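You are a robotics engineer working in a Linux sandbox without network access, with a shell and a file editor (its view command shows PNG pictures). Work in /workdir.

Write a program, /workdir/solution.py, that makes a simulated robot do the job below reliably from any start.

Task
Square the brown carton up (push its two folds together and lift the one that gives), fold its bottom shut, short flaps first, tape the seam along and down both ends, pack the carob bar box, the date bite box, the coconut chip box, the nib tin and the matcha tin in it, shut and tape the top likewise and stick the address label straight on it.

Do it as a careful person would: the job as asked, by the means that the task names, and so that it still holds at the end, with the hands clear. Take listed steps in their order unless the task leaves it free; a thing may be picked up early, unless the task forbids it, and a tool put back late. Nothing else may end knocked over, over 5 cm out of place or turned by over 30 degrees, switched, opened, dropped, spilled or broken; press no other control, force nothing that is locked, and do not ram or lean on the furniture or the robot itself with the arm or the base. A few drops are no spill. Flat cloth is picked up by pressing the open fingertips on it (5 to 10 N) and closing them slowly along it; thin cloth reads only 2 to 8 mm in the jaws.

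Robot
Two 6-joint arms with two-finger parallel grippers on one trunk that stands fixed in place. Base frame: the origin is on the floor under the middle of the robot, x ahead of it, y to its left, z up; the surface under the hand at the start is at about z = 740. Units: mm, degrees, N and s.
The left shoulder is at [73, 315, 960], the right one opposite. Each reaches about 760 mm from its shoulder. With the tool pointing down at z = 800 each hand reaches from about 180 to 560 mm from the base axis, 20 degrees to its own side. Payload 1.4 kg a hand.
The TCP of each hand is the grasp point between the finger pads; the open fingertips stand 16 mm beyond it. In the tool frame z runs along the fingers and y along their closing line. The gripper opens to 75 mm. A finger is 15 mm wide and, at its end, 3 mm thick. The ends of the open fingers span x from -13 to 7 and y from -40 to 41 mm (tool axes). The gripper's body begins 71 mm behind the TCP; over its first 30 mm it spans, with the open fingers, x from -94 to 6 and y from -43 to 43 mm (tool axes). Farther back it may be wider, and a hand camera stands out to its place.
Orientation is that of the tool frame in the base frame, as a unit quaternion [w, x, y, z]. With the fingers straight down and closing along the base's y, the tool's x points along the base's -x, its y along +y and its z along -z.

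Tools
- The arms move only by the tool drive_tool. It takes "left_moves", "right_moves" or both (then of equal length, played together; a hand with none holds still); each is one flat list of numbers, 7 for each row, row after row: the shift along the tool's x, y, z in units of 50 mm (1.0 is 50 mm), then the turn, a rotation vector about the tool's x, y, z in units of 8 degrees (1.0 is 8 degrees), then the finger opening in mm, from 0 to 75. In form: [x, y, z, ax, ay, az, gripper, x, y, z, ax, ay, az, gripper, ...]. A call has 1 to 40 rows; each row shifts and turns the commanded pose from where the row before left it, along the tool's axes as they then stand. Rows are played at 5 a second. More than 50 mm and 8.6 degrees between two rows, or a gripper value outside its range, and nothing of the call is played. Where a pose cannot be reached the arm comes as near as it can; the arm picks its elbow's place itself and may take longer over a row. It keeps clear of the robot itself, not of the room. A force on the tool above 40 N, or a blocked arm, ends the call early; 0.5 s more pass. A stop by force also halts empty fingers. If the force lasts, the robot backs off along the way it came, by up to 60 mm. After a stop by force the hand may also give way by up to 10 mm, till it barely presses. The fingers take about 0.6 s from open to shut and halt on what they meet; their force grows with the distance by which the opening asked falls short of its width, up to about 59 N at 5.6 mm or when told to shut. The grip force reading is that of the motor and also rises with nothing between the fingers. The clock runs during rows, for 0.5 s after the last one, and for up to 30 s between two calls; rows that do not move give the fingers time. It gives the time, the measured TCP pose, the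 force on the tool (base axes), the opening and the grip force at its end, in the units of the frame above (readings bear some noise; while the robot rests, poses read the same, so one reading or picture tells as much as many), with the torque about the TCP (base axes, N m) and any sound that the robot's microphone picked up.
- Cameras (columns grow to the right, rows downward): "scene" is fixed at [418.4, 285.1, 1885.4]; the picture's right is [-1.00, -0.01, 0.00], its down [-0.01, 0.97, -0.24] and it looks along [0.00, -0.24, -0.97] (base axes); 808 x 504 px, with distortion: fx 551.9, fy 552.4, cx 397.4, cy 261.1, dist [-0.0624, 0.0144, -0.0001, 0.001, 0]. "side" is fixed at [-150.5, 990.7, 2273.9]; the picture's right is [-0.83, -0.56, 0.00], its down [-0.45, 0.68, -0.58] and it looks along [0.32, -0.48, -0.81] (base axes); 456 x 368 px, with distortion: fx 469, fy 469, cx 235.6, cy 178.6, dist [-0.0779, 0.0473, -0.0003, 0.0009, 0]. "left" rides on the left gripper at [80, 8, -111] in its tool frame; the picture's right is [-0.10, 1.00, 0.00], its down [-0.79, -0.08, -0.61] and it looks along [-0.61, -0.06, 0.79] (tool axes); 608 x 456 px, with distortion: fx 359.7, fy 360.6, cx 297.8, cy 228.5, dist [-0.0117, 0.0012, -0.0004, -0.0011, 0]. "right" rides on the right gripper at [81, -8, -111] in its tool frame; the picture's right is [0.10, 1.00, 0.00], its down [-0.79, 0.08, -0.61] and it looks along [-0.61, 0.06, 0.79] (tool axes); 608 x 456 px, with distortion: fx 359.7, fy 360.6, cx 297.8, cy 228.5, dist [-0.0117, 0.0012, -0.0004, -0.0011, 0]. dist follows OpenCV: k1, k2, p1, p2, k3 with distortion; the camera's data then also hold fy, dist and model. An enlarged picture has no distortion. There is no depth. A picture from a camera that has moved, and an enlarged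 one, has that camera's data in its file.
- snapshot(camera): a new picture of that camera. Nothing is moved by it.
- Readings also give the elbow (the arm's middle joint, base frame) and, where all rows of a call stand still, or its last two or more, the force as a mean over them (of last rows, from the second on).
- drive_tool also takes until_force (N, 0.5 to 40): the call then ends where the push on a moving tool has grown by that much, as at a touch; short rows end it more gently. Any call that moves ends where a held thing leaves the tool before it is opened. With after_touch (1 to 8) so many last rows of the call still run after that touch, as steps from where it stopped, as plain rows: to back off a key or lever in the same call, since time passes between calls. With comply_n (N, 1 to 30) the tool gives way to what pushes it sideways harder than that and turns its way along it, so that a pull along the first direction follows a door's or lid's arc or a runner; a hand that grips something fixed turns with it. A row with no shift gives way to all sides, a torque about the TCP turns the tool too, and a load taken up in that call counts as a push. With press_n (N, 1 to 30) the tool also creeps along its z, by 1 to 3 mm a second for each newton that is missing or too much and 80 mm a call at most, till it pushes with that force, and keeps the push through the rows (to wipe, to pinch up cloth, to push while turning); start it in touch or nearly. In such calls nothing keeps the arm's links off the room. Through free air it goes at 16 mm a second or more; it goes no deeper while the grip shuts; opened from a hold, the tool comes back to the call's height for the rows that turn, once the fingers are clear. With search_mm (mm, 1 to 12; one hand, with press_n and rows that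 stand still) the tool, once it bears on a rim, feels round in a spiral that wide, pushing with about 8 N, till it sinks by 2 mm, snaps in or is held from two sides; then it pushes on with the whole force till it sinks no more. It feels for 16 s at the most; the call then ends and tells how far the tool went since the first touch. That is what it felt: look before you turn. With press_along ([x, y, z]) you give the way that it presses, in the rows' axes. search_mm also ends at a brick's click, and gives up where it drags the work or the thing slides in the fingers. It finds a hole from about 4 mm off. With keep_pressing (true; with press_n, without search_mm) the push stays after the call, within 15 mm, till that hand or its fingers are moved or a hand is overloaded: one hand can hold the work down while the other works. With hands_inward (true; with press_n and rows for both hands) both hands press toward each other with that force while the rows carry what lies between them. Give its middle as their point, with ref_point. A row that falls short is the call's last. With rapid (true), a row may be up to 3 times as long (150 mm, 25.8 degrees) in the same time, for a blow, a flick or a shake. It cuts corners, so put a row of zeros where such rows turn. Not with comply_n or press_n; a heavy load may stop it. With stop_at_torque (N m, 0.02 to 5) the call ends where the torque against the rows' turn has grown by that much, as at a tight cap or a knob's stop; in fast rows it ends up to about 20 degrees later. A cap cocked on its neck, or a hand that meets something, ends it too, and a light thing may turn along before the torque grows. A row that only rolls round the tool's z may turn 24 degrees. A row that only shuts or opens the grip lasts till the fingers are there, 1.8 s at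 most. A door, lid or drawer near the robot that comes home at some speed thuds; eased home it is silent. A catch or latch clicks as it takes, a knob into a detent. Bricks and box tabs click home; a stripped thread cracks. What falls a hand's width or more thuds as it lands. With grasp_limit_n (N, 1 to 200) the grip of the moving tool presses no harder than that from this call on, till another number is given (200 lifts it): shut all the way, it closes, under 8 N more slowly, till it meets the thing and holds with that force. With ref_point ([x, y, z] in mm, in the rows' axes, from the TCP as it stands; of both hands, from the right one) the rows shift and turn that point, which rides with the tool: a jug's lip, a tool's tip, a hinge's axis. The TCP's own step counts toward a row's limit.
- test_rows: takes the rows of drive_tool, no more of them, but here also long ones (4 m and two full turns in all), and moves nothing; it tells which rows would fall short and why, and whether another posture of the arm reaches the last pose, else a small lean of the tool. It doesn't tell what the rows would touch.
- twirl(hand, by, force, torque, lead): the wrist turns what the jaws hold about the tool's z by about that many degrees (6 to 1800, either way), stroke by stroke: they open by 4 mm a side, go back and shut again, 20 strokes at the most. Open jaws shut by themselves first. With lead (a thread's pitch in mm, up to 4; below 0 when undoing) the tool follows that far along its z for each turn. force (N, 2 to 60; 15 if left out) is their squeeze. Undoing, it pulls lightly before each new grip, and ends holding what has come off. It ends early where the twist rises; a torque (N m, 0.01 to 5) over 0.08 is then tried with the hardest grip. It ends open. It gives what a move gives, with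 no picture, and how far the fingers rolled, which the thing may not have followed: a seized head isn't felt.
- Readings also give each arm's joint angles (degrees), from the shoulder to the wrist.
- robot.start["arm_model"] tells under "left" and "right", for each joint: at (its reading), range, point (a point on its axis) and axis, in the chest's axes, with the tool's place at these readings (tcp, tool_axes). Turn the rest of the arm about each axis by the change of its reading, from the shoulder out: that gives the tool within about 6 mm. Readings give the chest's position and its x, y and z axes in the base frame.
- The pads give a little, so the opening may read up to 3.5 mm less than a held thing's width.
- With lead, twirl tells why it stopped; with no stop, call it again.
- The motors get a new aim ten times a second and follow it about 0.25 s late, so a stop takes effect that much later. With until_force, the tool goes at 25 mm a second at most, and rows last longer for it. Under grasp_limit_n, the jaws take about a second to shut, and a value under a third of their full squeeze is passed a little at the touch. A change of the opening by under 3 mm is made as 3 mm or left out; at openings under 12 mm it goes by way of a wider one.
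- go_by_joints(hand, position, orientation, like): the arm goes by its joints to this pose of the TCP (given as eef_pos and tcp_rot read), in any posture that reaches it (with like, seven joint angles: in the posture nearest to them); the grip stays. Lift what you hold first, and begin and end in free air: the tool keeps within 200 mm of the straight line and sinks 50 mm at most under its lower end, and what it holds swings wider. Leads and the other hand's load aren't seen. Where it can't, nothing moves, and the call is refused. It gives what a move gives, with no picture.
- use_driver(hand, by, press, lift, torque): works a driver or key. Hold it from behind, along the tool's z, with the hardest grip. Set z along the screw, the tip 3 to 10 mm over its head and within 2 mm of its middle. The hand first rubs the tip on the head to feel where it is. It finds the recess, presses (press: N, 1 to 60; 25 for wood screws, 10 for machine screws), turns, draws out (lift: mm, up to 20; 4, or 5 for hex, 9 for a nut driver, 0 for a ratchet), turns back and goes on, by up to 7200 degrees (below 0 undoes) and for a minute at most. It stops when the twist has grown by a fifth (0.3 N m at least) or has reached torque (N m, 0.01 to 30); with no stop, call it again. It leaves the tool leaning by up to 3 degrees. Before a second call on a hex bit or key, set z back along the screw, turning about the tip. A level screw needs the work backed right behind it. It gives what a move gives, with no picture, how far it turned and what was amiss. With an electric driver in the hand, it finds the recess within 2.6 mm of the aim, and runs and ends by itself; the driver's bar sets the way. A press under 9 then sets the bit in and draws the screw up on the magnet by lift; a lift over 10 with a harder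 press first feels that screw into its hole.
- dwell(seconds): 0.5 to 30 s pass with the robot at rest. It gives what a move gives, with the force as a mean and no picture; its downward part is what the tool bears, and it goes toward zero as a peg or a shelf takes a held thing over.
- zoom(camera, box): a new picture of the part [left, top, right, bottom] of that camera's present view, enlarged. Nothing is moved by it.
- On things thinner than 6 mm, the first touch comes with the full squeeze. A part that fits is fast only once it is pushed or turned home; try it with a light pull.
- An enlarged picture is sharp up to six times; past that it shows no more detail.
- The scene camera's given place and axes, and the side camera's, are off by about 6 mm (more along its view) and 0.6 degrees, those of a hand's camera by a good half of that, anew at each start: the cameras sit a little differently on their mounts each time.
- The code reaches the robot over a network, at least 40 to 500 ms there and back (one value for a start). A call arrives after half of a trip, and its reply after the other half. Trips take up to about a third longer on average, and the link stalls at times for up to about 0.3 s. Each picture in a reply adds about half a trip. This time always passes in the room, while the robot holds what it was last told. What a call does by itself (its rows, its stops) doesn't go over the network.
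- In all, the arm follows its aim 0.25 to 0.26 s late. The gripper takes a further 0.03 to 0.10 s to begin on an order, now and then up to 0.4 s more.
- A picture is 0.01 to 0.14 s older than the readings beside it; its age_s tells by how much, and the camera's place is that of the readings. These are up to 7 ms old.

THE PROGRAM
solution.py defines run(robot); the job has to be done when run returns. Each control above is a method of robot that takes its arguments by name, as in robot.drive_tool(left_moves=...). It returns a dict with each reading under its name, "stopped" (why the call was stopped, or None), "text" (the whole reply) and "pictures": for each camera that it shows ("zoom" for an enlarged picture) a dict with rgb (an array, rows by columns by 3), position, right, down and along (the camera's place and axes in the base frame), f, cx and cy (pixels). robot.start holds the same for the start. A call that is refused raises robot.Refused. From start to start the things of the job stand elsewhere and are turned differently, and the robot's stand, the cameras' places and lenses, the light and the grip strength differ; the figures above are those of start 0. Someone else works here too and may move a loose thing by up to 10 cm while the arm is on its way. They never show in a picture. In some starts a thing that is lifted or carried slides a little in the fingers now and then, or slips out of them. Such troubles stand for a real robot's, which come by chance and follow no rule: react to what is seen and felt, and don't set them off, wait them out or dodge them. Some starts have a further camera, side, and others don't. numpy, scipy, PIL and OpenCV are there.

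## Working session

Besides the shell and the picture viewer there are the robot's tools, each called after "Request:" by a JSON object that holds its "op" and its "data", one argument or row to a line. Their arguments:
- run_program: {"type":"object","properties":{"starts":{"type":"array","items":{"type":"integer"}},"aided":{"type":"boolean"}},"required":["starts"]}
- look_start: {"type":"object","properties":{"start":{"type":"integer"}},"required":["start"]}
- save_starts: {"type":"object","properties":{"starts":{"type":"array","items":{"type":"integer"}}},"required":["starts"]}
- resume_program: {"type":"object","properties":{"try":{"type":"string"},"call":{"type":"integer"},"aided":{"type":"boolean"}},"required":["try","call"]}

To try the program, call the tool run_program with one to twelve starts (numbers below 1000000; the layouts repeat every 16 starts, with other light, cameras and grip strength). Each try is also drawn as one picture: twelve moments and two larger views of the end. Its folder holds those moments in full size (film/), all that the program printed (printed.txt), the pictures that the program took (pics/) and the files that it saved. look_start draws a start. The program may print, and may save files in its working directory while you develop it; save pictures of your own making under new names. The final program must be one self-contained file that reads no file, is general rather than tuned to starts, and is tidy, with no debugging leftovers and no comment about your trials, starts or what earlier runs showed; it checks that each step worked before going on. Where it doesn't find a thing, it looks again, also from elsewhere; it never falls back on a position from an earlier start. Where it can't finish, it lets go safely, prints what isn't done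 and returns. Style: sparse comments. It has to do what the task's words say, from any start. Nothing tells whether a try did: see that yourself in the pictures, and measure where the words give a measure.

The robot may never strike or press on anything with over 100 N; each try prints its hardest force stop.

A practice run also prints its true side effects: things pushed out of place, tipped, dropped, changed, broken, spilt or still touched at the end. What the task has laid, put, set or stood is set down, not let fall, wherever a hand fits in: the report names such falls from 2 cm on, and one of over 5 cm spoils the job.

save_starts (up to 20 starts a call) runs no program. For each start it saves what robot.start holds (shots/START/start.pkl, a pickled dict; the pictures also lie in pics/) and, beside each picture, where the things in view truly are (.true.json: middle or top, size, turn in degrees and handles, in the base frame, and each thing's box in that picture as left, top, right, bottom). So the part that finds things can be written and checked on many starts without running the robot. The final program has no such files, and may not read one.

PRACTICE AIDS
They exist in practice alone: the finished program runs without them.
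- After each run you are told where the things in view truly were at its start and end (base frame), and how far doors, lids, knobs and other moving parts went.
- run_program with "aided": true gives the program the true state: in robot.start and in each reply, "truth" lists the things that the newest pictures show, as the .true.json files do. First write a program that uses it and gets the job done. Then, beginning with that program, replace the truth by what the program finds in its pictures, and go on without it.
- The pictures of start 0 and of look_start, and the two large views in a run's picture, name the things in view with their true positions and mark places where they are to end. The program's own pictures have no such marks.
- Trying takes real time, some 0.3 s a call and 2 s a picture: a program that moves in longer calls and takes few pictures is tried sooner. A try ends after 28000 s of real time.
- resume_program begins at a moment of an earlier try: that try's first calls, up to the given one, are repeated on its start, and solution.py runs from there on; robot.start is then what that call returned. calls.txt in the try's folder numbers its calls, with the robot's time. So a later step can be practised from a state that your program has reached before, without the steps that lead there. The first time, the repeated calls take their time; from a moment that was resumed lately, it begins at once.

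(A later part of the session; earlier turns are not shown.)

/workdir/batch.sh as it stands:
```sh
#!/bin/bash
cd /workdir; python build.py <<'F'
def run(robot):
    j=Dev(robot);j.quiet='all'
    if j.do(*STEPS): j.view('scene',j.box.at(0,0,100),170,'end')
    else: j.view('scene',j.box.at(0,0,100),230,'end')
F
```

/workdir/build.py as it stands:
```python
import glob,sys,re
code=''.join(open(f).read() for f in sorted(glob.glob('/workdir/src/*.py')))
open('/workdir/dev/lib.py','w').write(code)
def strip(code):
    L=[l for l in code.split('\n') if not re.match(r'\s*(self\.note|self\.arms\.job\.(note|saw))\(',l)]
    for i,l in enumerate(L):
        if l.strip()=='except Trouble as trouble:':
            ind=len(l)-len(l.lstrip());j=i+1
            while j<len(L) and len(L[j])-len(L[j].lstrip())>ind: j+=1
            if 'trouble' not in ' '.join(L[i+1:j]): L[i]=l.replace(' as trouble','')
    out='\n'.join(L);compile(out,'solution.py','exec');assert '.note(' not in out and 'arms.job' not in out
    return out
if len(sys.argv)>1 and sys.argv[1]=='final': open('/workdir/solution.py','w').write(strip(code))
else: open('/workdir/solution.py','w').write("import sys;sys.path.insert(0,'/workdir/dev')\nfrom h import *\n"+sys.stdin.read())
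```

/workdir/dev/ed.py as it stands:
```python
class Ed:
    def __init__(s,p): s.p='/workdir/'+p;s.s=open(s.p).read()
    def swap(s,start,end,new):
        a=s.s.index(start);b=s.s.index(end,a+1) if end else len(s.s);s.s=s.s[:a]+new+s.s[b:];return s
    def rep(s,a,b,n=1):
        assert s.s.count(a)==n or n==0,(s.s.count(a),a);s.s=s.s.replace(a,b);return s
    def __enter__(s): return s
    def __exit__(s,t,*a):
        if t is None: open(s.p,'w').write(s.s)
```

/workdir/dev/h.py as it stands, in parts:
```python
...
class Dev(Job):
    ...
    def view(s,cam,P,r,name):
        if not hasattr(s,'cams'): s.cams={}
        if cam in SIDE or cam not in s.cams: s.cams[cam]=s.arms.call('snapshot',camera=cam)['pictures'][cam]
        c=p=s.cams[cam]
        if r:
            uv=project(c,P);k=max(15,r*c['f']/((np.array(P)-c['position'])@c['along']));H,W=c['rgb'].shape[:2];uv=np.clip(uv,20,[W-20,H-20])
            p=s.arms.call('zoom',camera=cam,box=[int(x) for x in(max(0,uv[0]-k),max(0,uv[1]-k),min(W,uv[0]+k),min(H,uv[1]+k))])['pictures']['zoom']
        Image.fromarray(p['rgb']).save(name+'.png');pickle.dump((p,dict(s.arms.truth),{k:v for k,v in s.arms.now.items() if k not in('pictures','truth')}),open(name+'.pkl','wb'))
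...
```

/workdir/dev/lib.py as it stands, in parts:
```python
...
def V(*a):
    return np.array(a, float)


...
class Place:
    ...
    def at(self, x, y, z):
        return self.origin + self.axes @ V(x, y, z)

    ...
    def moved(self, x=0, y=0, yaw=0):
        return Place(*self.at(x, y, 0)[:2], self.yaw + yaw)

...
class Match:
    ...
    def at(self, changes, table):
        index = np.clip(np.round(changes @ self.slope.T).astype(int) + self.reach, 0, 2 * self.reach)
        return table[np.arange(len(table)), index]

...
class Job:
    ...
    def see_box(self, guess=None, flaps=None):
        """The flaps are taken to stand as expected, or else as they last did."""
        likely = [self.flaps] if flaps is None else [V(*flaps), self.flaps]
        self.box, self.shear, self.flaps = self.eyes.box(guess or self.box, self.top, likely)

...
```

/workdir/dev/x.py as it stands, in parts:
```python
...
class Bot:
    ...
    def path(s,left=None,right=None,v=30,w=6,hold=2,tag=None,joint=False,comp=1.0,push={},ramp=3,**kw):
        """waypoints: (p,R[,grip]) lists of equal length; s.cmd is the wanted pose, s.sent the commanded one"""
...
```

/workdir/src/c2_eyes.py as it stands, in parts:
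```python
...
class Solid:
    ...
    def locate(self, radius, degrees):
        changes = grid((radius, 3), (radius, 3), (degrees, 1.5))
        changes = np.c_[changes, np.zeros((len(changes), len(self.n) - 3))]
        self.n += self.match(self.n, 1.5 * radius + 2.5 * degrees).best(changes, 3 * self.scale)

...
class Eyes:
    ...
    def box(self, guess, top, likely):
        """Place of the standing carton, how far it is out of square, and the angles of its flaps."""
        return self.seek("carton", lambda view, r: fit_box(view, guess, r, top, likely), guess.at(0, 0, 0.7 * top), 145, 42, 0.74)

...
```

View /workdir/runs/159_start27/end.png

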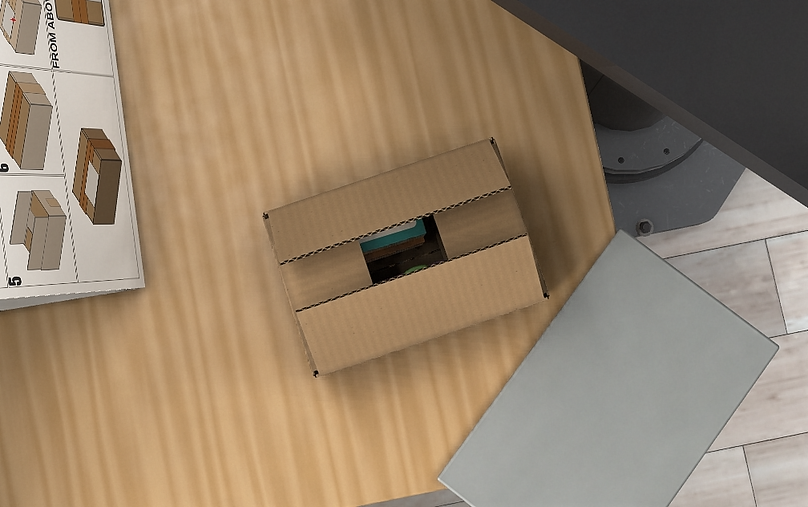

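```bash
cd /workdir && grep -n "^def standing" -A92 src/c2_eyes.py | sed -n 12,100p
```

```text
98-    skew = V((1, np.sin(rad(shear)), 0), (0, 1, 0), (0, 0, 1))
99-    ends, widths = pieces(lines)
100-    return V(*faces) @ skew, ends @ skew, widths
101-
102-
103-def shut(top, shear):
104-    """Faces and lines of the carton with its upper end shut."""
105-    ring = V((78, 113, 0), (-78, 113, 0), (-78, -113, 0), (78, -113, 0)) @ V((1, np.sin(rad(shear)), 0), (0, 1, 0), (0, 0, 1))
106-    lid = ring + (top - 1) * UP
107-    walls = [V(a, b, b + (top - 1) * UP, a + (top - 1) * UP) for a, b in zip(ring, np.roll(ring, -1, 0))]
108-    return V(lid, *walls), *pieces([line for wall in walls for line in outline(wall)[:3]])
109-
110-
111-def lying(angle):
112-    """Faces and lines of the opened carton that lies on a long wall."""
113-    rise = 150 * V(0, -np.cos(rad(angle)), np.sin(rad(angle))) + 3.5 * UP
114-    ring, x = [V(0, 111, 0), V(0, -111, 0), V(0, -111, 0) + rise, V(0, 111, 0) + rise], V(1, 0, 0)
115-    faces = V(*[(a - 124 * x, a + 124 * x, b + 124 * x, b - 124 * x) for a, b in zip(ring, np.roll(ring, -1, 0))])
116-    lines = []
117-    for s in (1, -1):
118-        lines += [(rise + a, rise + b, width) for a, b, width in (
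119-            (V(126 * s, -107, 0), V(126 * s, 107, 0), 0), (V(50.7 * s, -107, 0), V(50.7 * s, 107, 0), 3),
120-            (V(-50, 111 * s, 0), V(50, 111 * s, 0), 0), (V(51, 107 * s, 0), V(126, 107 * s, 0), 0),
121-            (V(-51, 107 * s, 0), V(-126, 107 * s, 0), 0))]
122-        lines += [(V(-124, 112 * s, 1), V(124, 112 * s, 1), 0), (V(126 * s, -107, 2), V(126 * s, 107, 2), 0)]
123-        lines += [(V(122 * s, y, 3), V(122 * s, y, -6) + rise, 0) for y in (111, -111)]
124-    return faces, *pieces(lines)
125-
126-
127-def unhidden(eye, points, faces):
128-    ray = eye - points
129-    ray /= np.linalg.norm(ray, axis=1)[:, None]
130-    shown = np.ones(len(points), bool)
131-    for corner, u, _, v in faces:
132-        normal = np.cross(u - corner, v - corner)
133-        distance = (corner - points) @ normal / (ray @ normal + 1e-9)
134-        hit = (points + distance[:, None] * ray - corner) @ np.linalg.pinv(V(u - corner, v - corner))
135-        shown &= ~((distance > 8) & np.all((hit > 0) & (hit < 1), 1))
136-    return shown
137-
138-
139-class Solid:
140-    """Fits a carton to a view. Its numbers are x, y and yaw from the guess, then those of its shape."""
141-
142-    def __init__(self, view, shape, guess, numbers):
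143-        self.view, self.shape, self.guess, self.start = view, shape, guess, np.r_[0, 0, 0, numbers].astype(float)
144-        self.n, self.scale = self.start.copy(), view.scale(guess.origin + 100 * UP)
145-
146-    def placed(self, n):
147-        place = self.guess.moved(*n[:3])
148-        faces, ends, widths = self.shape(*n[3:])
149-        return place.origin + faces @ place.axes.T, place.origin + ends @ place.axes.T, widths
150-
151-    def match(self, n, mm):
152-        faces, ends, widths = self.placed(n)
153-        shown = unhidden(self.view.position, ends.mean(1), faces)
154-        return Match(self.view, lambda m: self.placed(m)[1], widths, n, int(mm * self.scale) + 4, shown)
155-
156-    def locate(self, radius, degrees):
157-        changes = grid((radius, 3), (radius, 3), (degrees, 1.5))
158-        changes = np.c_[changes, np.zeros((len(changes), len(self.n) - 3))]
159-        self.n += self.match(self.n, 1.5 * radius + 2.5 * degrees).best(changes, 3 * self.scale)
160-
161-    def scan(self, i, values):
162-        """Tries the values for one number, with a slight liking for the expected one."""
163-        def worth(value):
164-            match = self.match(np.where(np.arange(len(self.n)) == i, value, self.n), 3)
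165-            moving = np.abs(match.slope[:, i]) > 0
166-            share = (match.strength[moving].max(1).sum() + 2) / (match.seen[moving].max(1).sum() + 3)
167-            return share - min(0.09, 0.003 * abs(value - self.start[i]))
168-
169-        self.n[i] = max(values, key=worth)
170-
171-    def refine(self, spread):
172-        for sigmas in ((3, 2.5, 2), (2, 1.5, 1.5)):
173-            self.n += self.match(self.n, 8).refine(np.r_[8, 8, 3, spread], 0 * self.n, V(*sigmas) * self.scale)
174-        return self.guess.moved(*self.n[:3]), self.match(self.n, 3).score()
175-
176-
177-def fit_tube(view, guess, radius):
178-    solid = Solid(view, lying, guess, [90])
179-    solid.locate(radius, 15)
```

```bash
cd /workdir && sed -n 180,232p src/c2_eyes.py
```

```text
    place, score = solid.refine([4])
    return (place, solid.n[3]), score


def fit_box(view, guess, radius, top, likely):
    """Begins with the likely flaps, and with other shapes and turns only if they fit badly."""
    flaps = likely[0]
    least = np.where(np.min(likely, 0) > V(180, 180, 45, 45), 42, -18)  # a short flap that has been folded stays so
    shapes = [[0, *angles] for angles in likely] + [[-7, *flaps], [7, *flaps], [0, *flaps[:2], 0, 0], [0, 0, 0, 55, 55], [-20, 0, 0, 0, 0]]
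    turns = (0, 36, -36, 72, -72)
    starts = [(0, shape) for shape in shapes] if radius < 100 else [(a, shape) for shape in shapes[:2] for a in turns]
    fits = []
    for turn, shape in starts:
        solid = Solid(view, lambda shear, *angles: standing(top, shear, angles), guess.moved(yaw=turn), shape)
        solid.locate(radius, 18)
        for stage in range(3):
            for i in range(4, 8) if stage else ():
                solid.scan(i, np.arange(least[i - 4], 91, 6))
            solid.refine([3, 3, 3, 3, 3])
            solid.locate(6, 3)
            place, score = solid.refine([3, 4, 4, 4, 4])
            surprise = np.minimum(np.abs(solid.n[4:] - flaps), 40).sum()
            fits.append(((place, solid.n[3], solid.n[4:].copy()), score - 0.0005 * surprise))
        if max(score for _, score in fits) > 0.845:
            break
    return max(fits, key=lambda fit: fit[1])


def fit_shut(view, guess, radius, top):
    fits = []
    for shear in (0, -4, 4):
        solid = Solid(view, lambda shear: shut(top, shear), guess, [shear])
        solid.locate(radius, 18)
        fits.append(solid.refine([2]))
    return max(fits, key=lambda fit: fit[1])


def tape_share(view, box, top):
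    """Along what share of the seam tape shows: a band that is unlike the card beside it, and no dark gap."""
    spots = V(*[[box.at(x, y, top) for x in (-55, -48, -8, -4, 0, 4, 8, 48, 55)] for y in range(-96, 97, 4)])
    pixels = view.project(spots)
    colour, seen = view.sample(view.colour, pixels), view.sample(view.open, pixels).min(1) > 0.5
    change = colour[:, 2:7] - np.median(colour[:, [0, 1, 7, 8]], axis=1)[:, None]
    taped = (np.linalg.norm(change.mean(1) * V(0.6, 1, 1), axis=1) > 0.045) & (change[..., 0].min(1) > -0.4)
    taped &= np.abs(colour[:, 1, 0] - colour[:, 7, 0]) < 0.2
    return taped[seen].sum() / max(seen.sum(), 25)


def sight_flat(view, flat):
    """Finds the flat carton in a hand's picture; gives its points, and the picture's lines that they lie on."""
    ends = flat.origin + FLAT_ENDS @ flat.axes.T

    def model(n):
```

```bash
cd /workdir && python - <<'E'
import sys;sys.path.insert(0,'dev')
from ed import Ed
with Ed('src/c2_eyes.py') as e:
    e.rep("guess.moved(yaw=turn), shape)\n        solid.locate(radius, 18)\n        for stage","guess.moved(yaw=turn), np.maximum(shape, [-90, *least]))\n        solid.locate(radius, 18)\n        for stage")
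E
python build.py <<'E'
def run(robot):
    j=Dev(robot);j.quiet='all'
    j.flaps=V(29,-1,92,89);j.see_box(flaps=[47,47,86,86])
    ok=j.do(*STEPS[7:])
    j.view('scene',j.box.at(0,0,100),230,'end')
E
```

```text
(no output)
```

Request:
{"op": "resume_program", "data": {
  "try": "159_start27",
  "call": 332,
  "aided": true
}}

```text
start 27: the program ran to its end; ended at 785 s after 22 calls; force stops 1, the hardest at 40 N; side effects: goods board was pushed out of place; picture: runs/160_start27/film.png
truly, at the start (base frame, mm): brown carton middle [265.0, -236.0, 742.0], turned -156.0 degrees; carob bar box middle [357.0, 47.0, 764.0], turned -134.0 degrees; brown carton inside top [247.0, -195.0, 818.0], turned -156.0 degrees; date bite box middle [414.0, -9.0, 766.0], turned -134.0 degrees; coconut chip box middle [468.0, -62.0, 766.0], turned -134.0 degrees; nib tin middle [551.0, -80.0, 767.0], turned -134.0 degrees; matcha tin middle [488.0, -144.0, 767.0], turned -134.0 degrees; address label middle [206.0, -633.0, 815.0], turned -132.0 degrees; brown carton left top flap middle [331.0, -300.0, 748.0], turned to 0.0 degrees (shut 90.0, open 0.0); brown carton front top flap middle [301.0, -317.0, 742.0], turned to 0.0 degrees (shut 90.0, open 0.0); brown carton back top flap middle [164.0, -378.0, 751.0], turned to 0.0 degrees (shut 90.0, open 0.0); brown carton left wall middle [297.0, -222.0, 748.0], turned to 2.0 degrees (shut 90.0, open 0.0); brown carton back wall middle [128.0, -297.0, 751.0], turned to 178.0 degrees (shut 90.0, open 0.0); carton leaflet middle [492.0, -499.0, 873.0], turned -137.0 degrees; brown carton left bottom flap middle [263.0, -144.0, 748.0], turned to 0.0 degrees (shut 90.0, open 0.0); brown carton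 front bottom flap middle [229.0, -155.0, 742.0], turned to 0.0 degrees (shut 90.0, open 0.0)
truly, at the end (base frame, mm): brown carton middle [346.0, -93.0, 742.0], turned -108.0 degrees; carob bar box middle [316.0, 159.0, 764.0], turned -93.0 degrees; brown carton inside top [303.0, -79.0, 818.0], turned -108.0 degrees; date bite box middle [396.0, 155.0, 766.0], turned -93.0 degrees; coconut chip box middle [471.0, 150.0, 766.0], turned -93.0 degrees; nib tin middle [545.0, 191.0, 767.0], turned -94.0 degrees; matcha tin middle [539.0, 102.0, 767.0], turned -93.0 degrees; address label middle [206.0, -633.0, 815.0], turned -132.0 degrees; brown carton right wall middle [289.0, -269.0, 744.0], turned to 2.0 degrees (shut 90.0, open 0.0); brown carton back bottom flap middle [215.0, -209.0, 751.0], turned to 0.2 degrees (shut 90.0, open 0.0); brown carton back wall middle [300.0, -236.0, 751.0], turned to 178.0 degrees (shut 90.0, open 0.0); red tape gun middle [-7.0, -503.0, 777.0], turned -33.0 degrees; brown carton right top flap middle [370.0, -295.0, 744.0], turned to -0.0 degrees (shut 90.0, open 0.0); brown carton back top flap middle [385.0, -263.0, 751.0], turned to 0.4 degrees (shut 90.0, open 0.0); tape gun board middle [-2.0, -499.0, 744.0], turned -133.0 degrees; label feeder middle [225.0, -650.0, 777.0], turned -132.0 degrees
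truly, parts that move: brown carton left top flap turns from 90 (shut) to 0 (open) degrees: 0 at the start, 0 to 0.2 on the way, 0.2 at the end; brown carton front top flap turns from 90 (shut) to 0 (open) degrees: 0 at the start, 0 to 0.2 on the way, 0 at the end; brown carton back top flap turns from 90 (shut) to 0 (open) degrees: 0 at the start, 0 to 0.5 on the way, 0.4 at the end; brown carton left wall turns from 90 (shut) to 0 (open) degrees: 2 at the start, 2 to 5.4 on the way, 2 at the end; brown carton back wall turns from 90 (shut) to 0 (open) degrees: 178 at the start, 174.6 to 178 on the way, 178 at the end; brown carton left bottom flap turns from 90 (shut) to 0 (open) degrees: 0 at the start, 0 to 0.5 on the way, 0.3 at the end; brown carton front bottom flap turns from 90 (shut) to 0 (open) degrees: 0 at the start, -0.1 to 0.1 on the way, 0 at the end; brown carton back bottom flap turns from 90 (shut) to 0 (open) degrees: 0 at the start, 0 to 0.4 on the way, 0.2 at the end
resumed at 333 err 0.9
#353 FAILED END the carton would not move into place ['fold_flaps', 'place']
```

Request:
{"op": "resume_program", "data": {
  "try": "159_start27",
  "call": 799,
  "aided": true
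}}

```text
start 27: the program ran to its end; ended at 2273 s after 235 calls; force stops 0; side effects: none; picture: runs/161_start27/film.png
truly, at the start (base frame, mm): brown carton middle [265.0, -236.0, 742.0], turned -156.0 degrees; carob bar box middle [357.0, 47.0, 764.0], turned -134.0 degrees; brown carton inside top [247.0, -195.0, 818.0], turned -156.0 degrees; date bite box middle [414.0, -9.0, 766.0], turned -134.0 degrees; coconut chip box middle [468.0, -62.0, 766.0], turned -134.0 degrees; nib tin middle [551.0, -80.0, 767.0], turned -134.0 degrees; matcha tin middle [488.0, -144.0, 767.0], turned -134.0 degrees; address label middle [206.0, -633.0, 815.0], turned -132.0 degrees; brown carton left top flap middle [331.0, -300.0, 748.0], turned to 0.0 degrees (shut 90.0, open 0.0); brown carton front top flap middle [301.0, -317.0, 742.0], turned to 0.0 degrees (shut 90.0, open 0.0); brown carton back top flap middle [164.0, -378.0, 751.0], turned to 0.0 degrees (shut 90.0, open 0.0); brown carton left wall middle [297.0, -222.0, 748.0], turned to 2.0 degrees (shut 90.0, open 0.0); brown carton back wall middle [128.0, -297.0, 751.0], turned to 178.0 degrees (shut 90.0, open 0.0); carton leaflet middle [492.0, -499.0, 873.0], turned -137.0 degrees; brown carton left bottom flap middle [263.0, -144.0, 748.0], turned to 0.0 degrees (shut 90.0, open 0.0); brown carton front bottom flap middle [229.0, -155.0, 742.0], turned to 0.0 degrees (shut 90.0, open 0.0)
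truly, at the end (base frame, mm): brown carton middle [277.0, -288.0, 792.0], turned 146.0 degrees; carob bar box middle [361.0, -207.0, 762.0], turned -34.0 degrees; date bite box middle [321.0, -266.0, 764.0], turned -35.0 degrees; coconut chip box middle [314.0, -266.0, 800.0], turned -36.0 degrees; nib tin middle [380.0, -220.0, 799.0], turned -112.0 degrees; matcha tin middle [336.0, -190.0, 796.0], turned -105.0 degrees; address label middle [299.0, -250.0, 845.0], turned -127.0 degrees; brown carton front top flap middle [298.0, -256.0, 843.0], turned to 90.2 degrees (shut 90.0, open 0.0); brown carton right top flap middle [259.0, -182.0, 839.0], turned to 89.9 degrees (shut 90.0, open 0.0); brown carton left top flap middle [381.0, -266.0, 839.0], turned to 89.9 degrees (shut 90.0, open 0.0); brown carton back top flap middle [342.0, -192.0, 843.0], turned to 90.2 degrees (shut 90.0, open 0.0); brown carton right wall middle [228.0, -161.0, 792.0], turned to 89.7 degrees (shut 90.0, open 0.0); brown carton front bottom flap middle [298.0, -256.0, 742.0], turned to 90.0 degrees (shut 90.0, open 0.0); red tape gun middle [1.0, -503.0, 777.0], turned -34.0 degrees; brown carton left wall middle [412.0, -287.0, 792.0], turned to 89.7 degrees (shut 90.0, open 0.0); brown carton left bottom flap middle [381.0, -266.0, 745.0], turned to 89.7 degrees (shut 90.0, open 0.0)
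truly, parts that move: brown carton left top flap turns from 90 (shut) to 0 (open) degrees: 0 at the start, -0.5 to 96.7 on the way, 89.9 at the end; brown carton front top flap turns from 90 (shut) to 0 (open) degrees: 0 at the start, -11.9 to 90.3 on the way, 90.2 at the end; brown carton back top flap turns from 90 (shut) to 0 (open) degrees: 0 at the start, -0.8 to 90.3 on the way, 90.2 at the end; brown carton left wall turns from 90 (shut) to 0 (open) degrees: 2 at the start, 2 to 89.7 on the way, 89.7 at the end; brown carton back wall turns from 90 (shut) to 0 (open) degrees: 178 at the start, 90.3 to 178 on the way, 90.3 at the end; brown carton left bottom flap turns from 90 (shut) to 0 (open) degrees: 0 at the start, 0 to 90 on the way, 89.7 at the end; brown carton front bottom flap turns from 90 (shut) to 0 (open) degrees: 0 at the start, 0 to 90.3 on the way, 90 at the end; brown carton right bottom flap turns from 90 (shut) to 0 (open) degrees: 88.1 at the start, 87.2 to 90 on the way, 89.7 at the end
resumed at 798 err 1.2
```

```bash
cd /workdir && cp -r src src_old9 && ./batch.sh
```

```text
(no output)
```

Request:
{"op": "run_program", "data": {
  "starts": [48,49,50,51,53,54,55,56,57,58,61,63],
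  "aided": true
}}

```text
start 48: the program ran to its end; ended at 1476 s after 721 calls; force stops 0; side effects: none; picture: runs/162_start48/film.png
truly, at the start (base frame, mm): brown carton middle [489.0, 40.0, 742.0], turned -115.0 degrees; carob bar box middle [330.0, 310.0, 764.0], turned -88.0 degrees; brown carton inside top [448.0, 59.0, 818.0], turned -115.0 degrees; date bite box middle [410.0, 313.0, 766.0], turned -88.0 degrees; coconut chip box middle [485.0, 315.0, 766.0], turned -88.0 degrees; nib tin middle [555.0, 363.0, 767.0], turned -88.0 degrees; matcha tin middle [558.0, 273.0, 767.0], turned -88.0 degrees; address label middle [726.0, -340.0, 815.0], turned -100.0 degrees; brown carton back bottom flap middle [345.0, -59.0, 751.0], turned to 0.0 degrees (shut 90.0, open 0.0); brown carton right bottom flap middle [334.0, -92.0, 744.0], turned to -0.0 degrees (shut 90.0, open 0.0); snack board middle [440.0, 314.0, 744.0], turned -88.0 degrees; brown carton back wall middle [426.0, -96.0, 751.0], turned to 178.0 degrees (shut 90.0, open 0.0); brown carton front bottom flap middle [408.0, 77.0, 742.0], turned to 0.0 degrees (shut 90.0, open 0.0); brown carton left bottom flap middle [427.0, 107.0, 748.0], turned to 0.0 degrees (shut 90.0, open 0.0); brown carton left wall middle [504.0, 72.0, 748.0], turned to 2.0 degrees (shut 90.0, open 0.0); brown carton back top flap middle [506.0, -134.0, 751.0], turned to 0.0 degrees (shut 90.0, open 0.0)
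truly, at the end (base frame, mm): brown carton middle [409.0, -73.0, 792.0], turned 150.0 degrees; carob bar box middle [481.0, 11.0, 762.0], turned -28.0 degrees; brown carton inside top [448.0, -7.0, 748.0], turned 150.0 degrees; date bite box middle [451.0, -52.0, 764.0], turned -29.0 degrees; coconut chip box middle [447.0, -50.0, 800.0], turned -28.0 degrees; nib tin middle [507.0, 1.0, 799.0], turned -127.0 degrees; matcha tin middle [454.0, 27.0, 796.0], turned -111.0 degrees; address label middle [431.0, -34.0, 845.0], turned -120.0 degrees; red tape gun middle [446.0, -353.0, 777.0], turned -5.0 degrees; tape gun board middle [450.0, -347.0, 744.0], turned -104.0 degrees; snack board middle [440.0, 314.0, 744.0], turned -88.0 degrees; brown carton front top flap middle [428.0, -40.0, 843.0], turned to 90.2 degrees (shut 90.0, open 0.0)
truly, parts that move: brown carton back bottom flap turns from 90 (shut) to 0 (open) degrees: 0 at the start, -33.4 to 90.3 on the way, 90 at the end; brown carton right bottom flap turns from 90 (shut) to 0 (open) degrees: -0 at the start, -0 to 96 on the way, 89.7 at the end; brown carton back wall turns from 90 (shut) to 0 (open) degrees: 178 at the start, 45 to 178 on the way, 92.5 at the end; brown carton front bottom flap turns from 90 (shut) to 0 (open) degrees: 0 at the start, -3.3 to 90.3 on the way, 90 at the end; brown carton left bottom flap turns from 90 (shut) to 0 (open) degrees: 0 at the start, 0 to 100.1 on the way, 89.7 at the end; brown carton left wall turns from 90 (shut) to 0 (open) degrees: 2 at the start, 2 to 135 on the way, 87.5 at the end; brown carton back top flap turns from 90 (shut) to 0 (open) degrees: 0 at the start, -2.8 to 90.3 on the way, 90.2 at the end; brown carton front top flap turns from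 90 (shut) to 0 (open) degrees: 0 at the start, -0.2 to 90.3 on the way, 90.2 at the end

start 49: the program ran to its end; ended at 1560 s after 698 calls; force stops 0; side effects: none; picture: runs/162_start49/film.png
truly, at the start (base frame, mm): brown carton middle [408.0, 44.0, 742.0], turned -111.0 degrees; carob bar box middle [272.0, 303.0, 764.0], turned -91.0 degrees; brown carton inside top [366.0, 60.0, 818.0], turned -111.0 degrees; date bite box middle [352.0, 302.0, 766.0], turned -91.0 degrees; coconut chip box middle [427.0, 301.0, 766.0], turned -91.0 degrees; nib tin middle [499.0, 344.0, 767.0], turned -91.0 degrees; matcha tin middle [498.0, 254.0, 767.0], turned -91.0 degrees; address label middle [671.0, -341.0, 815.0], turned -76.0 degrees; brown carton back bottom flap middle [271.0, -64.0, 751.0], turned to 0.0 degrees (shut 90.0, open 0.0); brown carton right bottom flap middle [262.0, -98.0, 744.0], turned to -0.0 degrees (shut 90.0, open 0.0); brown carton back wall middle [354.0, -96.0, 751.0], turned to 178.0 degrees (shut 90.0, open 0.0); brown carton front bottom flap middle [325.0, 76.0, 742.0], turned to 0.0 degrees (shut 90.0, open 0.0); snack board middle [382.0, 301.0, 744.0], turned -91.0 degrees; brown carton left bottom flap middle [342.0, 107.0, 748.0], turned to 0.0 degrees (shut 90.0, open 0.0); brown carton left wall middle [421.0, 77.0, 748.0], turned to 2.0 degrees (shut 90.0, open 0.0); brown carton back top flap middle [437.0, -128.0, 751.0], turned to 0.0 degrees (shut 90.0, open 0.0)
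truly, at the end (base frame, mm): brown carton middle [382.0, -81.0, 792.0], turned 150.0 degrees; carob bar box middle [463.0, 3.0, 763.0], turned -29.0 degrees; brown carton inside top [421.0, -15.0, 748.0], turned 150.0 degrees; date bite box middle [427.0, -58.0, 764.0], turned -30.0 degrees; coconut chip box middle [422.0, -58.0, 800.0], turned -31.0 degrees; nib tin middle [486.0, -12.0, 799.0], turned -128.0 degrees; matcha tin middle [432.0, 18.0, 796.0], turned -113.0 degrees; address label middle [414.0, -38.0, 845.0], turned -120.0 degrees; snack board middle [382.0, 301.0, 744.0], turned -91.0 degrees; red tape gun middle [388.0, -338.0, 777.0], turned 13.0 degrees; tape gun board middle [392.0, -331.0, 744.0], turned -85.0 degrees; brown carton right top flap middle [358.0, 23.0, 839.0], turned to 89.9 degrees (shut 90.0, open 0.0); brown carton right wall middle [325.0, 43.0, 792.0], turned to 89.7 degrees (shut 90.0, open 0.0); brown carton back top flap middle [440.0, 19.0, 843.0], turned to 90.2 degrees (shut 90.0, open 0.0); brown carton back wall middle [460.0, 52.0, 792.0], turned to 90.3 degrees (shut 90.0, open 0.0); brown carton right bottom flap middle [358.0, 23.0, 745.0], turned to 89.7 degrees (shut 90.0, open 0.0)
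truly, parts that move: brown carton back bottom flap turns from 90 (shut) to 0 (open) degrees: 0 at the start, -32 to 90.3 on the way, 90 at the end; brown carton right bottom flap turns from 90 (shut) to 0 (open) degrees: -0 at the start, -0.2 to 97.3 on the way, 89.7 at the end; brown carton back wall turns from 90 (shut) to 0 (open) degrees: 178 at the start, 45 to 178 on the way, 90.3 at the end; brown carton front bottom flap turns from 90 (shut) to 0 (open) degrees: 0 at the start, -13.6 to 90.3 on the way, 90 at the end; brown carton left bottom flap turns from 90 (shut) to 0 (open) degrees: 0 at the start, 0 to 95.6 on the way, 89.7 at the end; brown carton left wall turns from 90 (shut) to 0 (open) degrees: 2 at the start, 2 to 135 on the way, 89.7 at the end; brown carton back top flap turns from 90 (shut) to 0 (open) degrees: 0 at the start, -1.5 to 90.3 on the way, 90.2 at the end; brown carton front top flap turns from 90 (shut) to 0 (open) degrees: 0 at the start, -12.6 to 90.3 on the way, 90.2 at the end

start 50: the program ran to its end; ended at 1564 s after 705 calls; force stops 1, the hardest at 40 N; side effects: none; picture: runs/162_start50/film.png
truly, at the start (base frame, mm): brown carton middle [495.0, 58.0, 742.0], turned -95.0 degrees; carob bar box middle [374.0, 361.0, 764.0], turned -92.0 degrees; brown carton inside top [450.0, 61.0, 818.0], turned -95.0 degrees; date bite box middle [454.0, 359.0, 766.0], turned -92.0 degrees; coconut chip box middle [529.0, 357.0, 766.0], turned -92.0 degrees; nib tin middle [602.0, 400.0, 767.0], turned -92.0 degrees; matcha tin middle [600.0, 310.0, 767.0], turned -92.0 degrees; address label middle [763.0, -272.0, 815.0], turned -81.0 degrees; brown carton back bottom flap middle [394.0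, -85.0, 751.0], turned to 0.0 degrees (shut 90.0, open 0.0); brown carton right bottom flap middle [395.0, -120.0, 744.0], turned to -0.0 degrees (shut 90.0, open 0.0); brown carton front bottom flap middle [406.0, 65.0, 742.0], turned to 0.0 degrees (shut 90.0, open 0.0); brown carton left bottom flap middle [413.0, 99.0, 748.0], turned to 0.0 degrees (shut 90.0, open 0.0); brown carton back wall middle [483.0, -92.0, 751.0], turned to 178.0 degrees (shut 90.0, open 0.0); brown carton left wall middle [498.0, 93.0, 748.0], turned to 2.0 degrees (shut 90.0, open 0.0); brown carton back top flap middle [571.0, -99.0, 751.0], turned to 0.0 degrees (shut 90.0, open 0.0); brown carton front top flap middle [583.0, 50.0, 742.0], turned to 0.0 degrees (shut 90.0, open 0.0)
truly, at the end (base frame, mm): brown carton middle [407.0, -113.0, 792.0], turned 149.0 degrees; carob bar box middle [489.0, -35.0, 763.0], turned 150.0 degrees; brown carton inside top [447.0, -48.0, 748.0], turned 149.0 degrees; date bite box middle [452.0, -94.0, 765.0], turned 148.0 degrees; coconut chip box middle [451.0, -92.0, 801.0], turned -33.0 degrees; nib tin middle [510.0, -47.0, 799.0], turned -134.0 degrees; matcha tin middle [460.0, -16.0, 796.0], turned -125.0 degrees; address label middle [433.0, -75.0, 845.0], turned -121.0 degrees; brown carton front top flap middle [426.0, -81.0, 843.0], turned to 90.3 degrees (shut 90.0, open 0.0); brown carton left top flap middle [508.0, -86.0, 839.0], turned to 89.9 degrees (shut 90.0, open 0.0); brown carton back top flap middle [465.0, -13.0, 843.0], turned to 90.2 degrees (shut 90.0, open 0.0); brown carton right top flap middle [383.0, -8.0, 839.0], turned to 89.9 degrees (shut 90.0, open 0.0); brown carton left wall middle [541.0, -105.0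, 792.0], turned to 89.0 degrees (shut 90.0, open 0.0); brown carton front bottom flap middle [426.0, -81.0, 742.0], turned to 90.0 degrees (shut 90.0, open 0.0); brown carton left bottom flap middle [508.0, -86.0, 745.0], turned to 89.7 degrees (shut 90.0, open 0.0); brown carton back wall middle [485.0, 19.0, 792.0], turned to 91.0 degrees (shut 90.0, open 0.0)
truly, parts that move: brown carton back bottom flap turns from 90 (shut) to 0 (open) degrees: 0 at the start, -33.5 to 90.3 on the way, 90 at the end; brown carton right bottom flap turns from 90 (shut) to 0 (open) degrees: -0 at the start, -0 to 101.4 on the way, 89.7 at the end; brown carton front bottom flap turns from 90 (shut) to 0 (open) degrees: 0 at the start, -10.1 to 90.3 on the way, 90 at the end; brown carton left bottom flap turns from 90 (shut) to 0 (open) degrees: 0 at the start, 0 to 105.9 on the way, 89.7 at the end; brown carton back wall turns from 90 (shut) to 0 (open) degrees: 178 at the start, 45 to 178 on the way, 91 at the end; brown carton left wall turns from 90 (shut) to 0 (open) degrees: 2 at the start, 2 to 135 on the way, 89 at the end; brown carton back top flap turns from 90 (shut) to 0 (open) degrees: 0 at the start, -1.1 to 90.3 on the way, 90.2 at the end; brown carton front top flap turns from 90 (shut) to 0 (open) degrees: 0 at the start, -4.1 to 90.3 on the way, 90.3 at the end
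#703 FAILED END stopped in row 24 (left hand): the force on the tool passed its limit at 40 N (the readings are from after the stop); the commanded pose is now the measured one ['stick_label', 'press_label', 'go', 'move', 'move']

start 51: the program ran to its end; ended at 1512 s after 630 calls; force stops 0; side effects: none; picture: runs/162_start51/film.png
truly, at the start (base frame, mm): brown carton middle [519.0, 74.0, 742.0], turned -88.0 degrees; carob bar box middle [370.0, 363.0, 764.0], turned -97.0 degrees; brown carton inside top [474.0, 72.0, 818.0], turned -88.0 degrees; date bite box middle [449.0, 353.0, 766.0], turned -97.0 degrees; coconut chip box middle [523.0, 344.0, 766.0], turned -97.0 degrees; nib tin middle [601.0, 379.0, 767.0], turned -97.0 degrees; matcha tin middle [589.0, 290.0, 767.0], turned -97.0 degrees; address label middle [762.0, -243.0, 815.0], turned -104.0 degrees; brown carton back bottom flap middle [435.0, -79.0, 751.0], turned to 0.0 degrees (shut 90.0, open 0.0); brown carton front bottom flap middle [430.0, 71.0, 742.0], turned to 0.0 degrees (shut 90.0, open 0.0); brown carton left bottom flap middle [433.0, 106.0, 748.0], turned to 0.0 degrees (shut 90.0, open 0.0); brown carton right bottom flap middle [441.0, -114.0, 744.0], turned to -0.0 degrees (shut 90.0, open 0.0); brown carton back wall middle [524.0, -76.0, 751.0], turned to 178.0 degrees (shut 90.0, open 0.0); brown carton left wall middle [518.0, 109.0, 748.0], turned to 2.0 degrees (shut 90.0, open 0.0); brown carton back top flap middle [613.0, -73.0, 751.0], turned to 0.0 degrees (shut 90.0, open 0.0); brown carton front top flap middle [608.0, 77.0, 742.0], turned to 0.0 degrees (shut 90.0, open 0.0)
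truly, at the end (base frame, mm): brown carton middle [396.0, -91.0, 792.0], turned 149.0 degrees; carob bar box middle [474.0, -10.0, 763.0], turned 150.0 degrees; brown carton inside top [436.0, -26.0, 748.0], turned 149.0 degrees; date bite box middle [438.0, -69.0, 764.0], turned 150.0 degrees; coconut chip box middle [433.0, -72.0, 800.0], turned 147.0 degrees; nib tin middle [498.0, -23.0, 799.0], turned -136.0 degrees; matcha tin middle [441.0, 8.0, 796.0], turned -124.0 degrees; address label middle [416.0, -52.0, 845.0], turned -121.0 degrees; snack board middle [479.0, 349.0, 744.0], turned -97.0 degrees; red tape gun middle [511.0, -320.0, 777.0], turned 12.0 degrees; tape gun board middle [515.0, -312.0, 744.0], turned -87.0 degrees; brown carton front top flap middle [416.0, -59.0, 843.0], turned to 90.2 degrees (shut 90.0, open 0.0)
truly, parts that move: brown carton back bottom flap turns from 90 (shut) to 0 (open) degrees: 0 at the start, -31.7 to 90.3 on the way, 90 at the end; brown carton front bottom flap turns from 90 (shut) to 0 (open) degrees: 0 at the start, -13.3 to 90.3 on the way, 90 at the end; brown carton left bottom flap turns from 90 (shut) to 0 (open) degrees: 0 at the start, 0 to 95.6 on the way, 89.7 at the end; brown carton right bottom flap turns from 90 (shut) to 0 (open) degrees: -0 at the start, -0 to 103.4 on the way, 89.7 at the end; brown carton back wall turns from 90 (shut) to 0 (open) degrees: 178 at the start, 45 to 178 on the way, 92.5 at the end; brown carton left wall turns from 90 (shut) to 0 (open) degrees: 2 at the start, 2 to 135 on the way, 87.5 at the end; brown carton back top flap turns from 90 (shut) to 0 (open) degrees: 0 at the start, -2.2 to 90.3 on the way, 90.2 at the end; brown carton front top flap turns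 from 90 (shut) to 0 (open) degrees: 0 at the start, -0.8 to 90.3 on the way, 90.2 at the end

start 53: the program ran to its end; ended at 1363 s after 640 calls; force stops 0; side effects: none; picture: runs/162_start53/film.png
truly, at the start (base frame, mm): brown carton middle [338.0, 24.0, 742.0], turned -76.0 degrees; carob bar box middle [219.0, 287.0, 764.0], turned -87.0 degrees; brown carton inside top [295.0, 13.0, 818.0], turned -76.0 degrees; date bite box middle [298.0, 291.0, 766.0], turned -87.0 degrees; coconut chip box middle [373.0, 296.0, 766.0], turned -87.0 degrees; nib tin middle [443.0, 345.0, 767.0], turned -87.0 degrees; matcha tin middle [448.0, 255.0, 767.0], turned -87.0 degrees; address label middle [627.0, -322.0, 815.0], turned -104.0 degrees; brown carton front bottom flap middle [252.0, 2.0, 742.0], turned to 0.0 degrees (shut 90.0, open 0.0); brown carton left bottom flap middle [247.0, 37.0, 748.0], turned to 0.0 degrees (shut 90.0, open 0.0); brown carton back bottom flap middle [290.0, -143.0, 751.0], turned to 0.0 degrees (shut 90.0, open 0.0); brown carton left wall middle [330.0, 58.0, 748.0], turned to 2.0 degrees (shut 90.0, open 0.0); brown carton back wall middle [376.0, -121.0, 751.0], turned to 178.0 degrees (shut 90.0, open 0.0); brown carton front top flap middle [424.0, 46.0, 742.0], turned to 0.0 degrees (shut 90.0, open 0.0); brown carton left top flap middle [412.0, 79.0, 748.0], turned to 0.0 degrees (shut 90.0, open 0.0); brown carton back top flap middle [462.0, -99.0, 751.0], turned to 0.0 degrees (shut 90.0, open 0.0)
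truly, at the end (base frame, mm): brown carton middle [401.0, -87.0, 792.0], turned 149.0 degrees; carob bar box middle [478.0, -4.0, 763.0], turned -30.0 degrees; brown carton inside top [441.0, -22.0, 748.0], turned 149.0 degrees; date bite box middle [442.0, -64.0, 764.0], turned -31.0 degrees; coconut chip box middle [434.0, -66.0, 800.0], turned -33.0 degrees; nib tin middle [502.0, -19.0, 799.0], turned -121.0 degrees; matcha tin middle [447.0, 14.0, 796.0], turned -113.0 degrees; address label middle [419.0, -49.0, 845.0], turned -122.0 degrees; red tape gun middle [366.0, -362.0, 777.0], turned 4.0 degrees; tape gun board middle [366.0, -351.0, 744.0], turned -94.0 degrees; brown carton front top flap middle [421.0, -55.0, 843.0], turned to 90.2 degrees (shut 90.0, open 0.0); snack board middle [328.0, 293.0, 744.0], turned -87.0 degrees; brown carton left top flap middle [501.0, -59.0, 839.0], turned to 89.9 degrees (shut 90.0, open 0.0); brown carton right top flap middle [376.0, 19.0, 839.0], turned to 89.9 degrees (shut 90.0, open 0.0); brown carton front bottom flap middle [421.0, -55.0, 742.0], turned to 90.0 degrees (shut 90.0, open 0.0); brown carton left wall middle [534.0, -78.0, 792.0], turned to 87.4 degrees (shut 90.0, open 0.0)
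truly, parts that move: brown carton front bottom flap turns from 90 (shut) to 0 (open) degrees: 0 at the start, -12.6 to 90.3 on the way, 90 at the end; brown carton left bottom flap turns from 90 (shut) to 0 (open) degrees: 0 at the start, 0 to 105.2 on the way, 89.7 at the end; brown carton back bottom flap turns from 90 (shut) to 0 (open) degrees: 0 at the start, -32 to 90.3 on the way, 90 at the end; brown carton left wall turns from 90 (shut) to 0 (open) degrees: 2 at the start, 2 to 135 on the way, 87.4 at the end; brown carton back wall turns from 90 (shut) to 0 (open) degrees: 178 at the start, 45 to 178 on the way, 92.6 at the end; brown carton front top flap turns from 90 (shut) to 0 (open) degrees: 0 at the start, -0.3 to 90.3 on the way, 90.2 at the end; brown carton left top flap turns from 90 (shut) to 0 (open) degrees: 0 at the start, -5.8 to 101.2 on the way, 89.9 at the end; brown carton back top flap turns from 90 (shut) to 0 (open) degrees: 0 at the start, -2.5 to 90.3 on the way, 90.2 at the end

start 54: the program ran to its end; ended at 1394 s after 626 calls; force stops 0; side effects: none; picture: runs/162_start54/film.png
truly, at the start (base frame, mm): brown carton middle [360.0, 95.0, 742.0], turned -108.0 degrees; carob bar box middle [279.0, 341.0, 764.0], turned -89.0 degrees; brown carton inside top [318.0, 109.0, 818.0], turned -108.0 degrees; date bite box middle [359.0, 342.0, 766.0], turned -89.0 degrees; coconut chip box middle [434.0, 343.0, 766.0], turned -89.0 degrees; nib tin middle [505.0, 389.0, 767.0], turned -89.0 degrees; matcha tin middle [506.0, 299.0, 767.0], turned -89.0 degrees; address label middle [659.0, -270.0, 815.0], turned -70.0 degrees; brown carton back bottom flap middle [229.0, -19.0, 751.0], turned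 to 0.0 degrees (shut 90.0, open 0.0); brown carton back wall middle [313.0, -47.0, 751.0], turned to 178.0 degrees (shut 90.0, open 0.0); snack board middle [389.0, 343.0, 744.0], turned -89.0 degrees; brown carton back top flap middle [397.0, -75.0, 751.0], turned to 0.0 degrees (shut 90.0, open 0.0); brown carton front bottom flap middle [276.0, 123.0, 742.0], turned to 0.0 degrees (shut 90.0, open 0.0); brown carton left bottom flap middle [291.0, 155.0, 748.0], turned to 0.0 degrees (shut 90.0, open 0.0); brown carton left wall middle [371.0, 128.0, 748.0], turned to 2.0 degrees (shut 90.0, open 0.0); brown carton front top flap middle [445.0, 67.0, 742.0], turned to 0.0 degrees (shut 90.0, open 0.0)
truly, at the end (base frame, mm): brown carton middle [397.0, -94.0, 792.0], turned 150.0 degrees; carob bar box middle [472.0, -12.0, 762.0], turned -29.0 degrees; brown carton inside top [435.0, -28.0, 748.0], turned 150.0 degrees; date bite box middle [438.0, -70.0, 764.0], turned -31.0 degrees; coconut chip box middle [435.0, -72.0, 800.0], turned -30.0 degrees; nib tin middle [499.0, -23.0, 799.0], turned -130.0 degrees; matcha tin middle [446.0, 5.0, 796.0], turned -118.0 degrees; address label middle [417.0, -51.0, 845.0], turned -120.0 degrees; snack board middle [389.0, 343.0, 744.0], turned -89.0 degrees; red tape gun middle [381.0, -353.0, 777.0], turned 7.0 degrees; tape gun board middle [385.0, -344.0, 744.0], turned -91.0 degrees
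truly, parts that move: brown carton back bottom flap turns from 90 (shut) to 0 (open) degrees: 0 at the start, -31.7 to 90.3 on the way, 90 at the end; brown carton back wall turns from 90 (shut) to 0 (open) degrees: 178 at the start, 45 to 178 on the way, 90.2 at the end; brown carton back top flap turns from 90 (shut) to 0 (open) degrees: 0 at the start, -1.4 to 90.3 on the way, 90.2 at the end; brown carton front bottom flap turns from 90 (shut) to 0 (open) degrees: 0 at the start, 0 to 90.3 on the way, 90 at the end; brown carton left bottom flap turns from 90 (shut) to 0 (open) degrees: 0 at the start, 0 to 98.1 on the way, 89.7 at the end; brown carton left wall turns from 90 (shut) to 0 (open) degrees: 2 at the start, 2 to 135 on the way, 89.8 at the end; brown carton front top flap turns from 90 (shut) to 0 (open) degrees: 0 at the start, -3.3 to 90.3 on the way, 90.2 at the end; brown carton left top flap turns from 90 (shut) to 0 (open) degrees: 0 at the start, -3.6 to 100.1 on the way, 89.9 at the end

start 55: the program ran to its end; ended at 1454 s after 673 calls; force stops 0; side effects: none; picture: runs/162_start55/film.png
truly, at the start (base frame, mm): brown carton middle [467.0, -21.0, 742.0], turned -70.0 degrees; carob bar box middle [320.0, 240.0, 764.0], turned -83.0 degrees; brown carton inside top [425.0, -36.0, 818.0], turned -70.0 degrees; date bite box middle [399.0, 249.0, 766.0], turned -83.0 degrees; coconut chip box middle [474.0, 258.0, 766.0], turned -83.0 degrees; nib tin middle [540.0, 312.0, 767.0], turned -83.0 degrees; matcha tin middle [550.0, 222.0, 767.0], turned -83.0 degrees; address label middle [753.0, -364.0, 815.0], turned -94.0 degrees; brown carton left bottom flap middle [375.0, -17.0, 748.0], turned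 to 0.0 degrees (shut 90.0, open 0.0); brown carton front bottom flap middle [384.0, -52.0, 742.0], turned to 0.0 degrees (shut 90.0, open 0.0); brown carton left wall middle [455.0, 12.0, 748.0], turned to 2.0 degrees (shut 90.0, open 0.0); brown carton back bottom flap middle [435.0, -192.0, 751.0], turned to 0.0 degrees (shut 90.0, open 0.0); brown carton back wall middle [519.0, -162.0, 751.0], turned to 178.0 degrees (shut 90.0, open 0.0); brown carton left top flap middle [535.0, 41.0, 748.0], turned to 0.0 degrees (shut 90.0, open 0.0); brown carton front top flap middle [550.0, 10.0, 742.0], turned to 0.0 degrees (shut 90.0, open 0.0); snack board middle [429.0, 253.0, 744.0], turned -83.0 degrees
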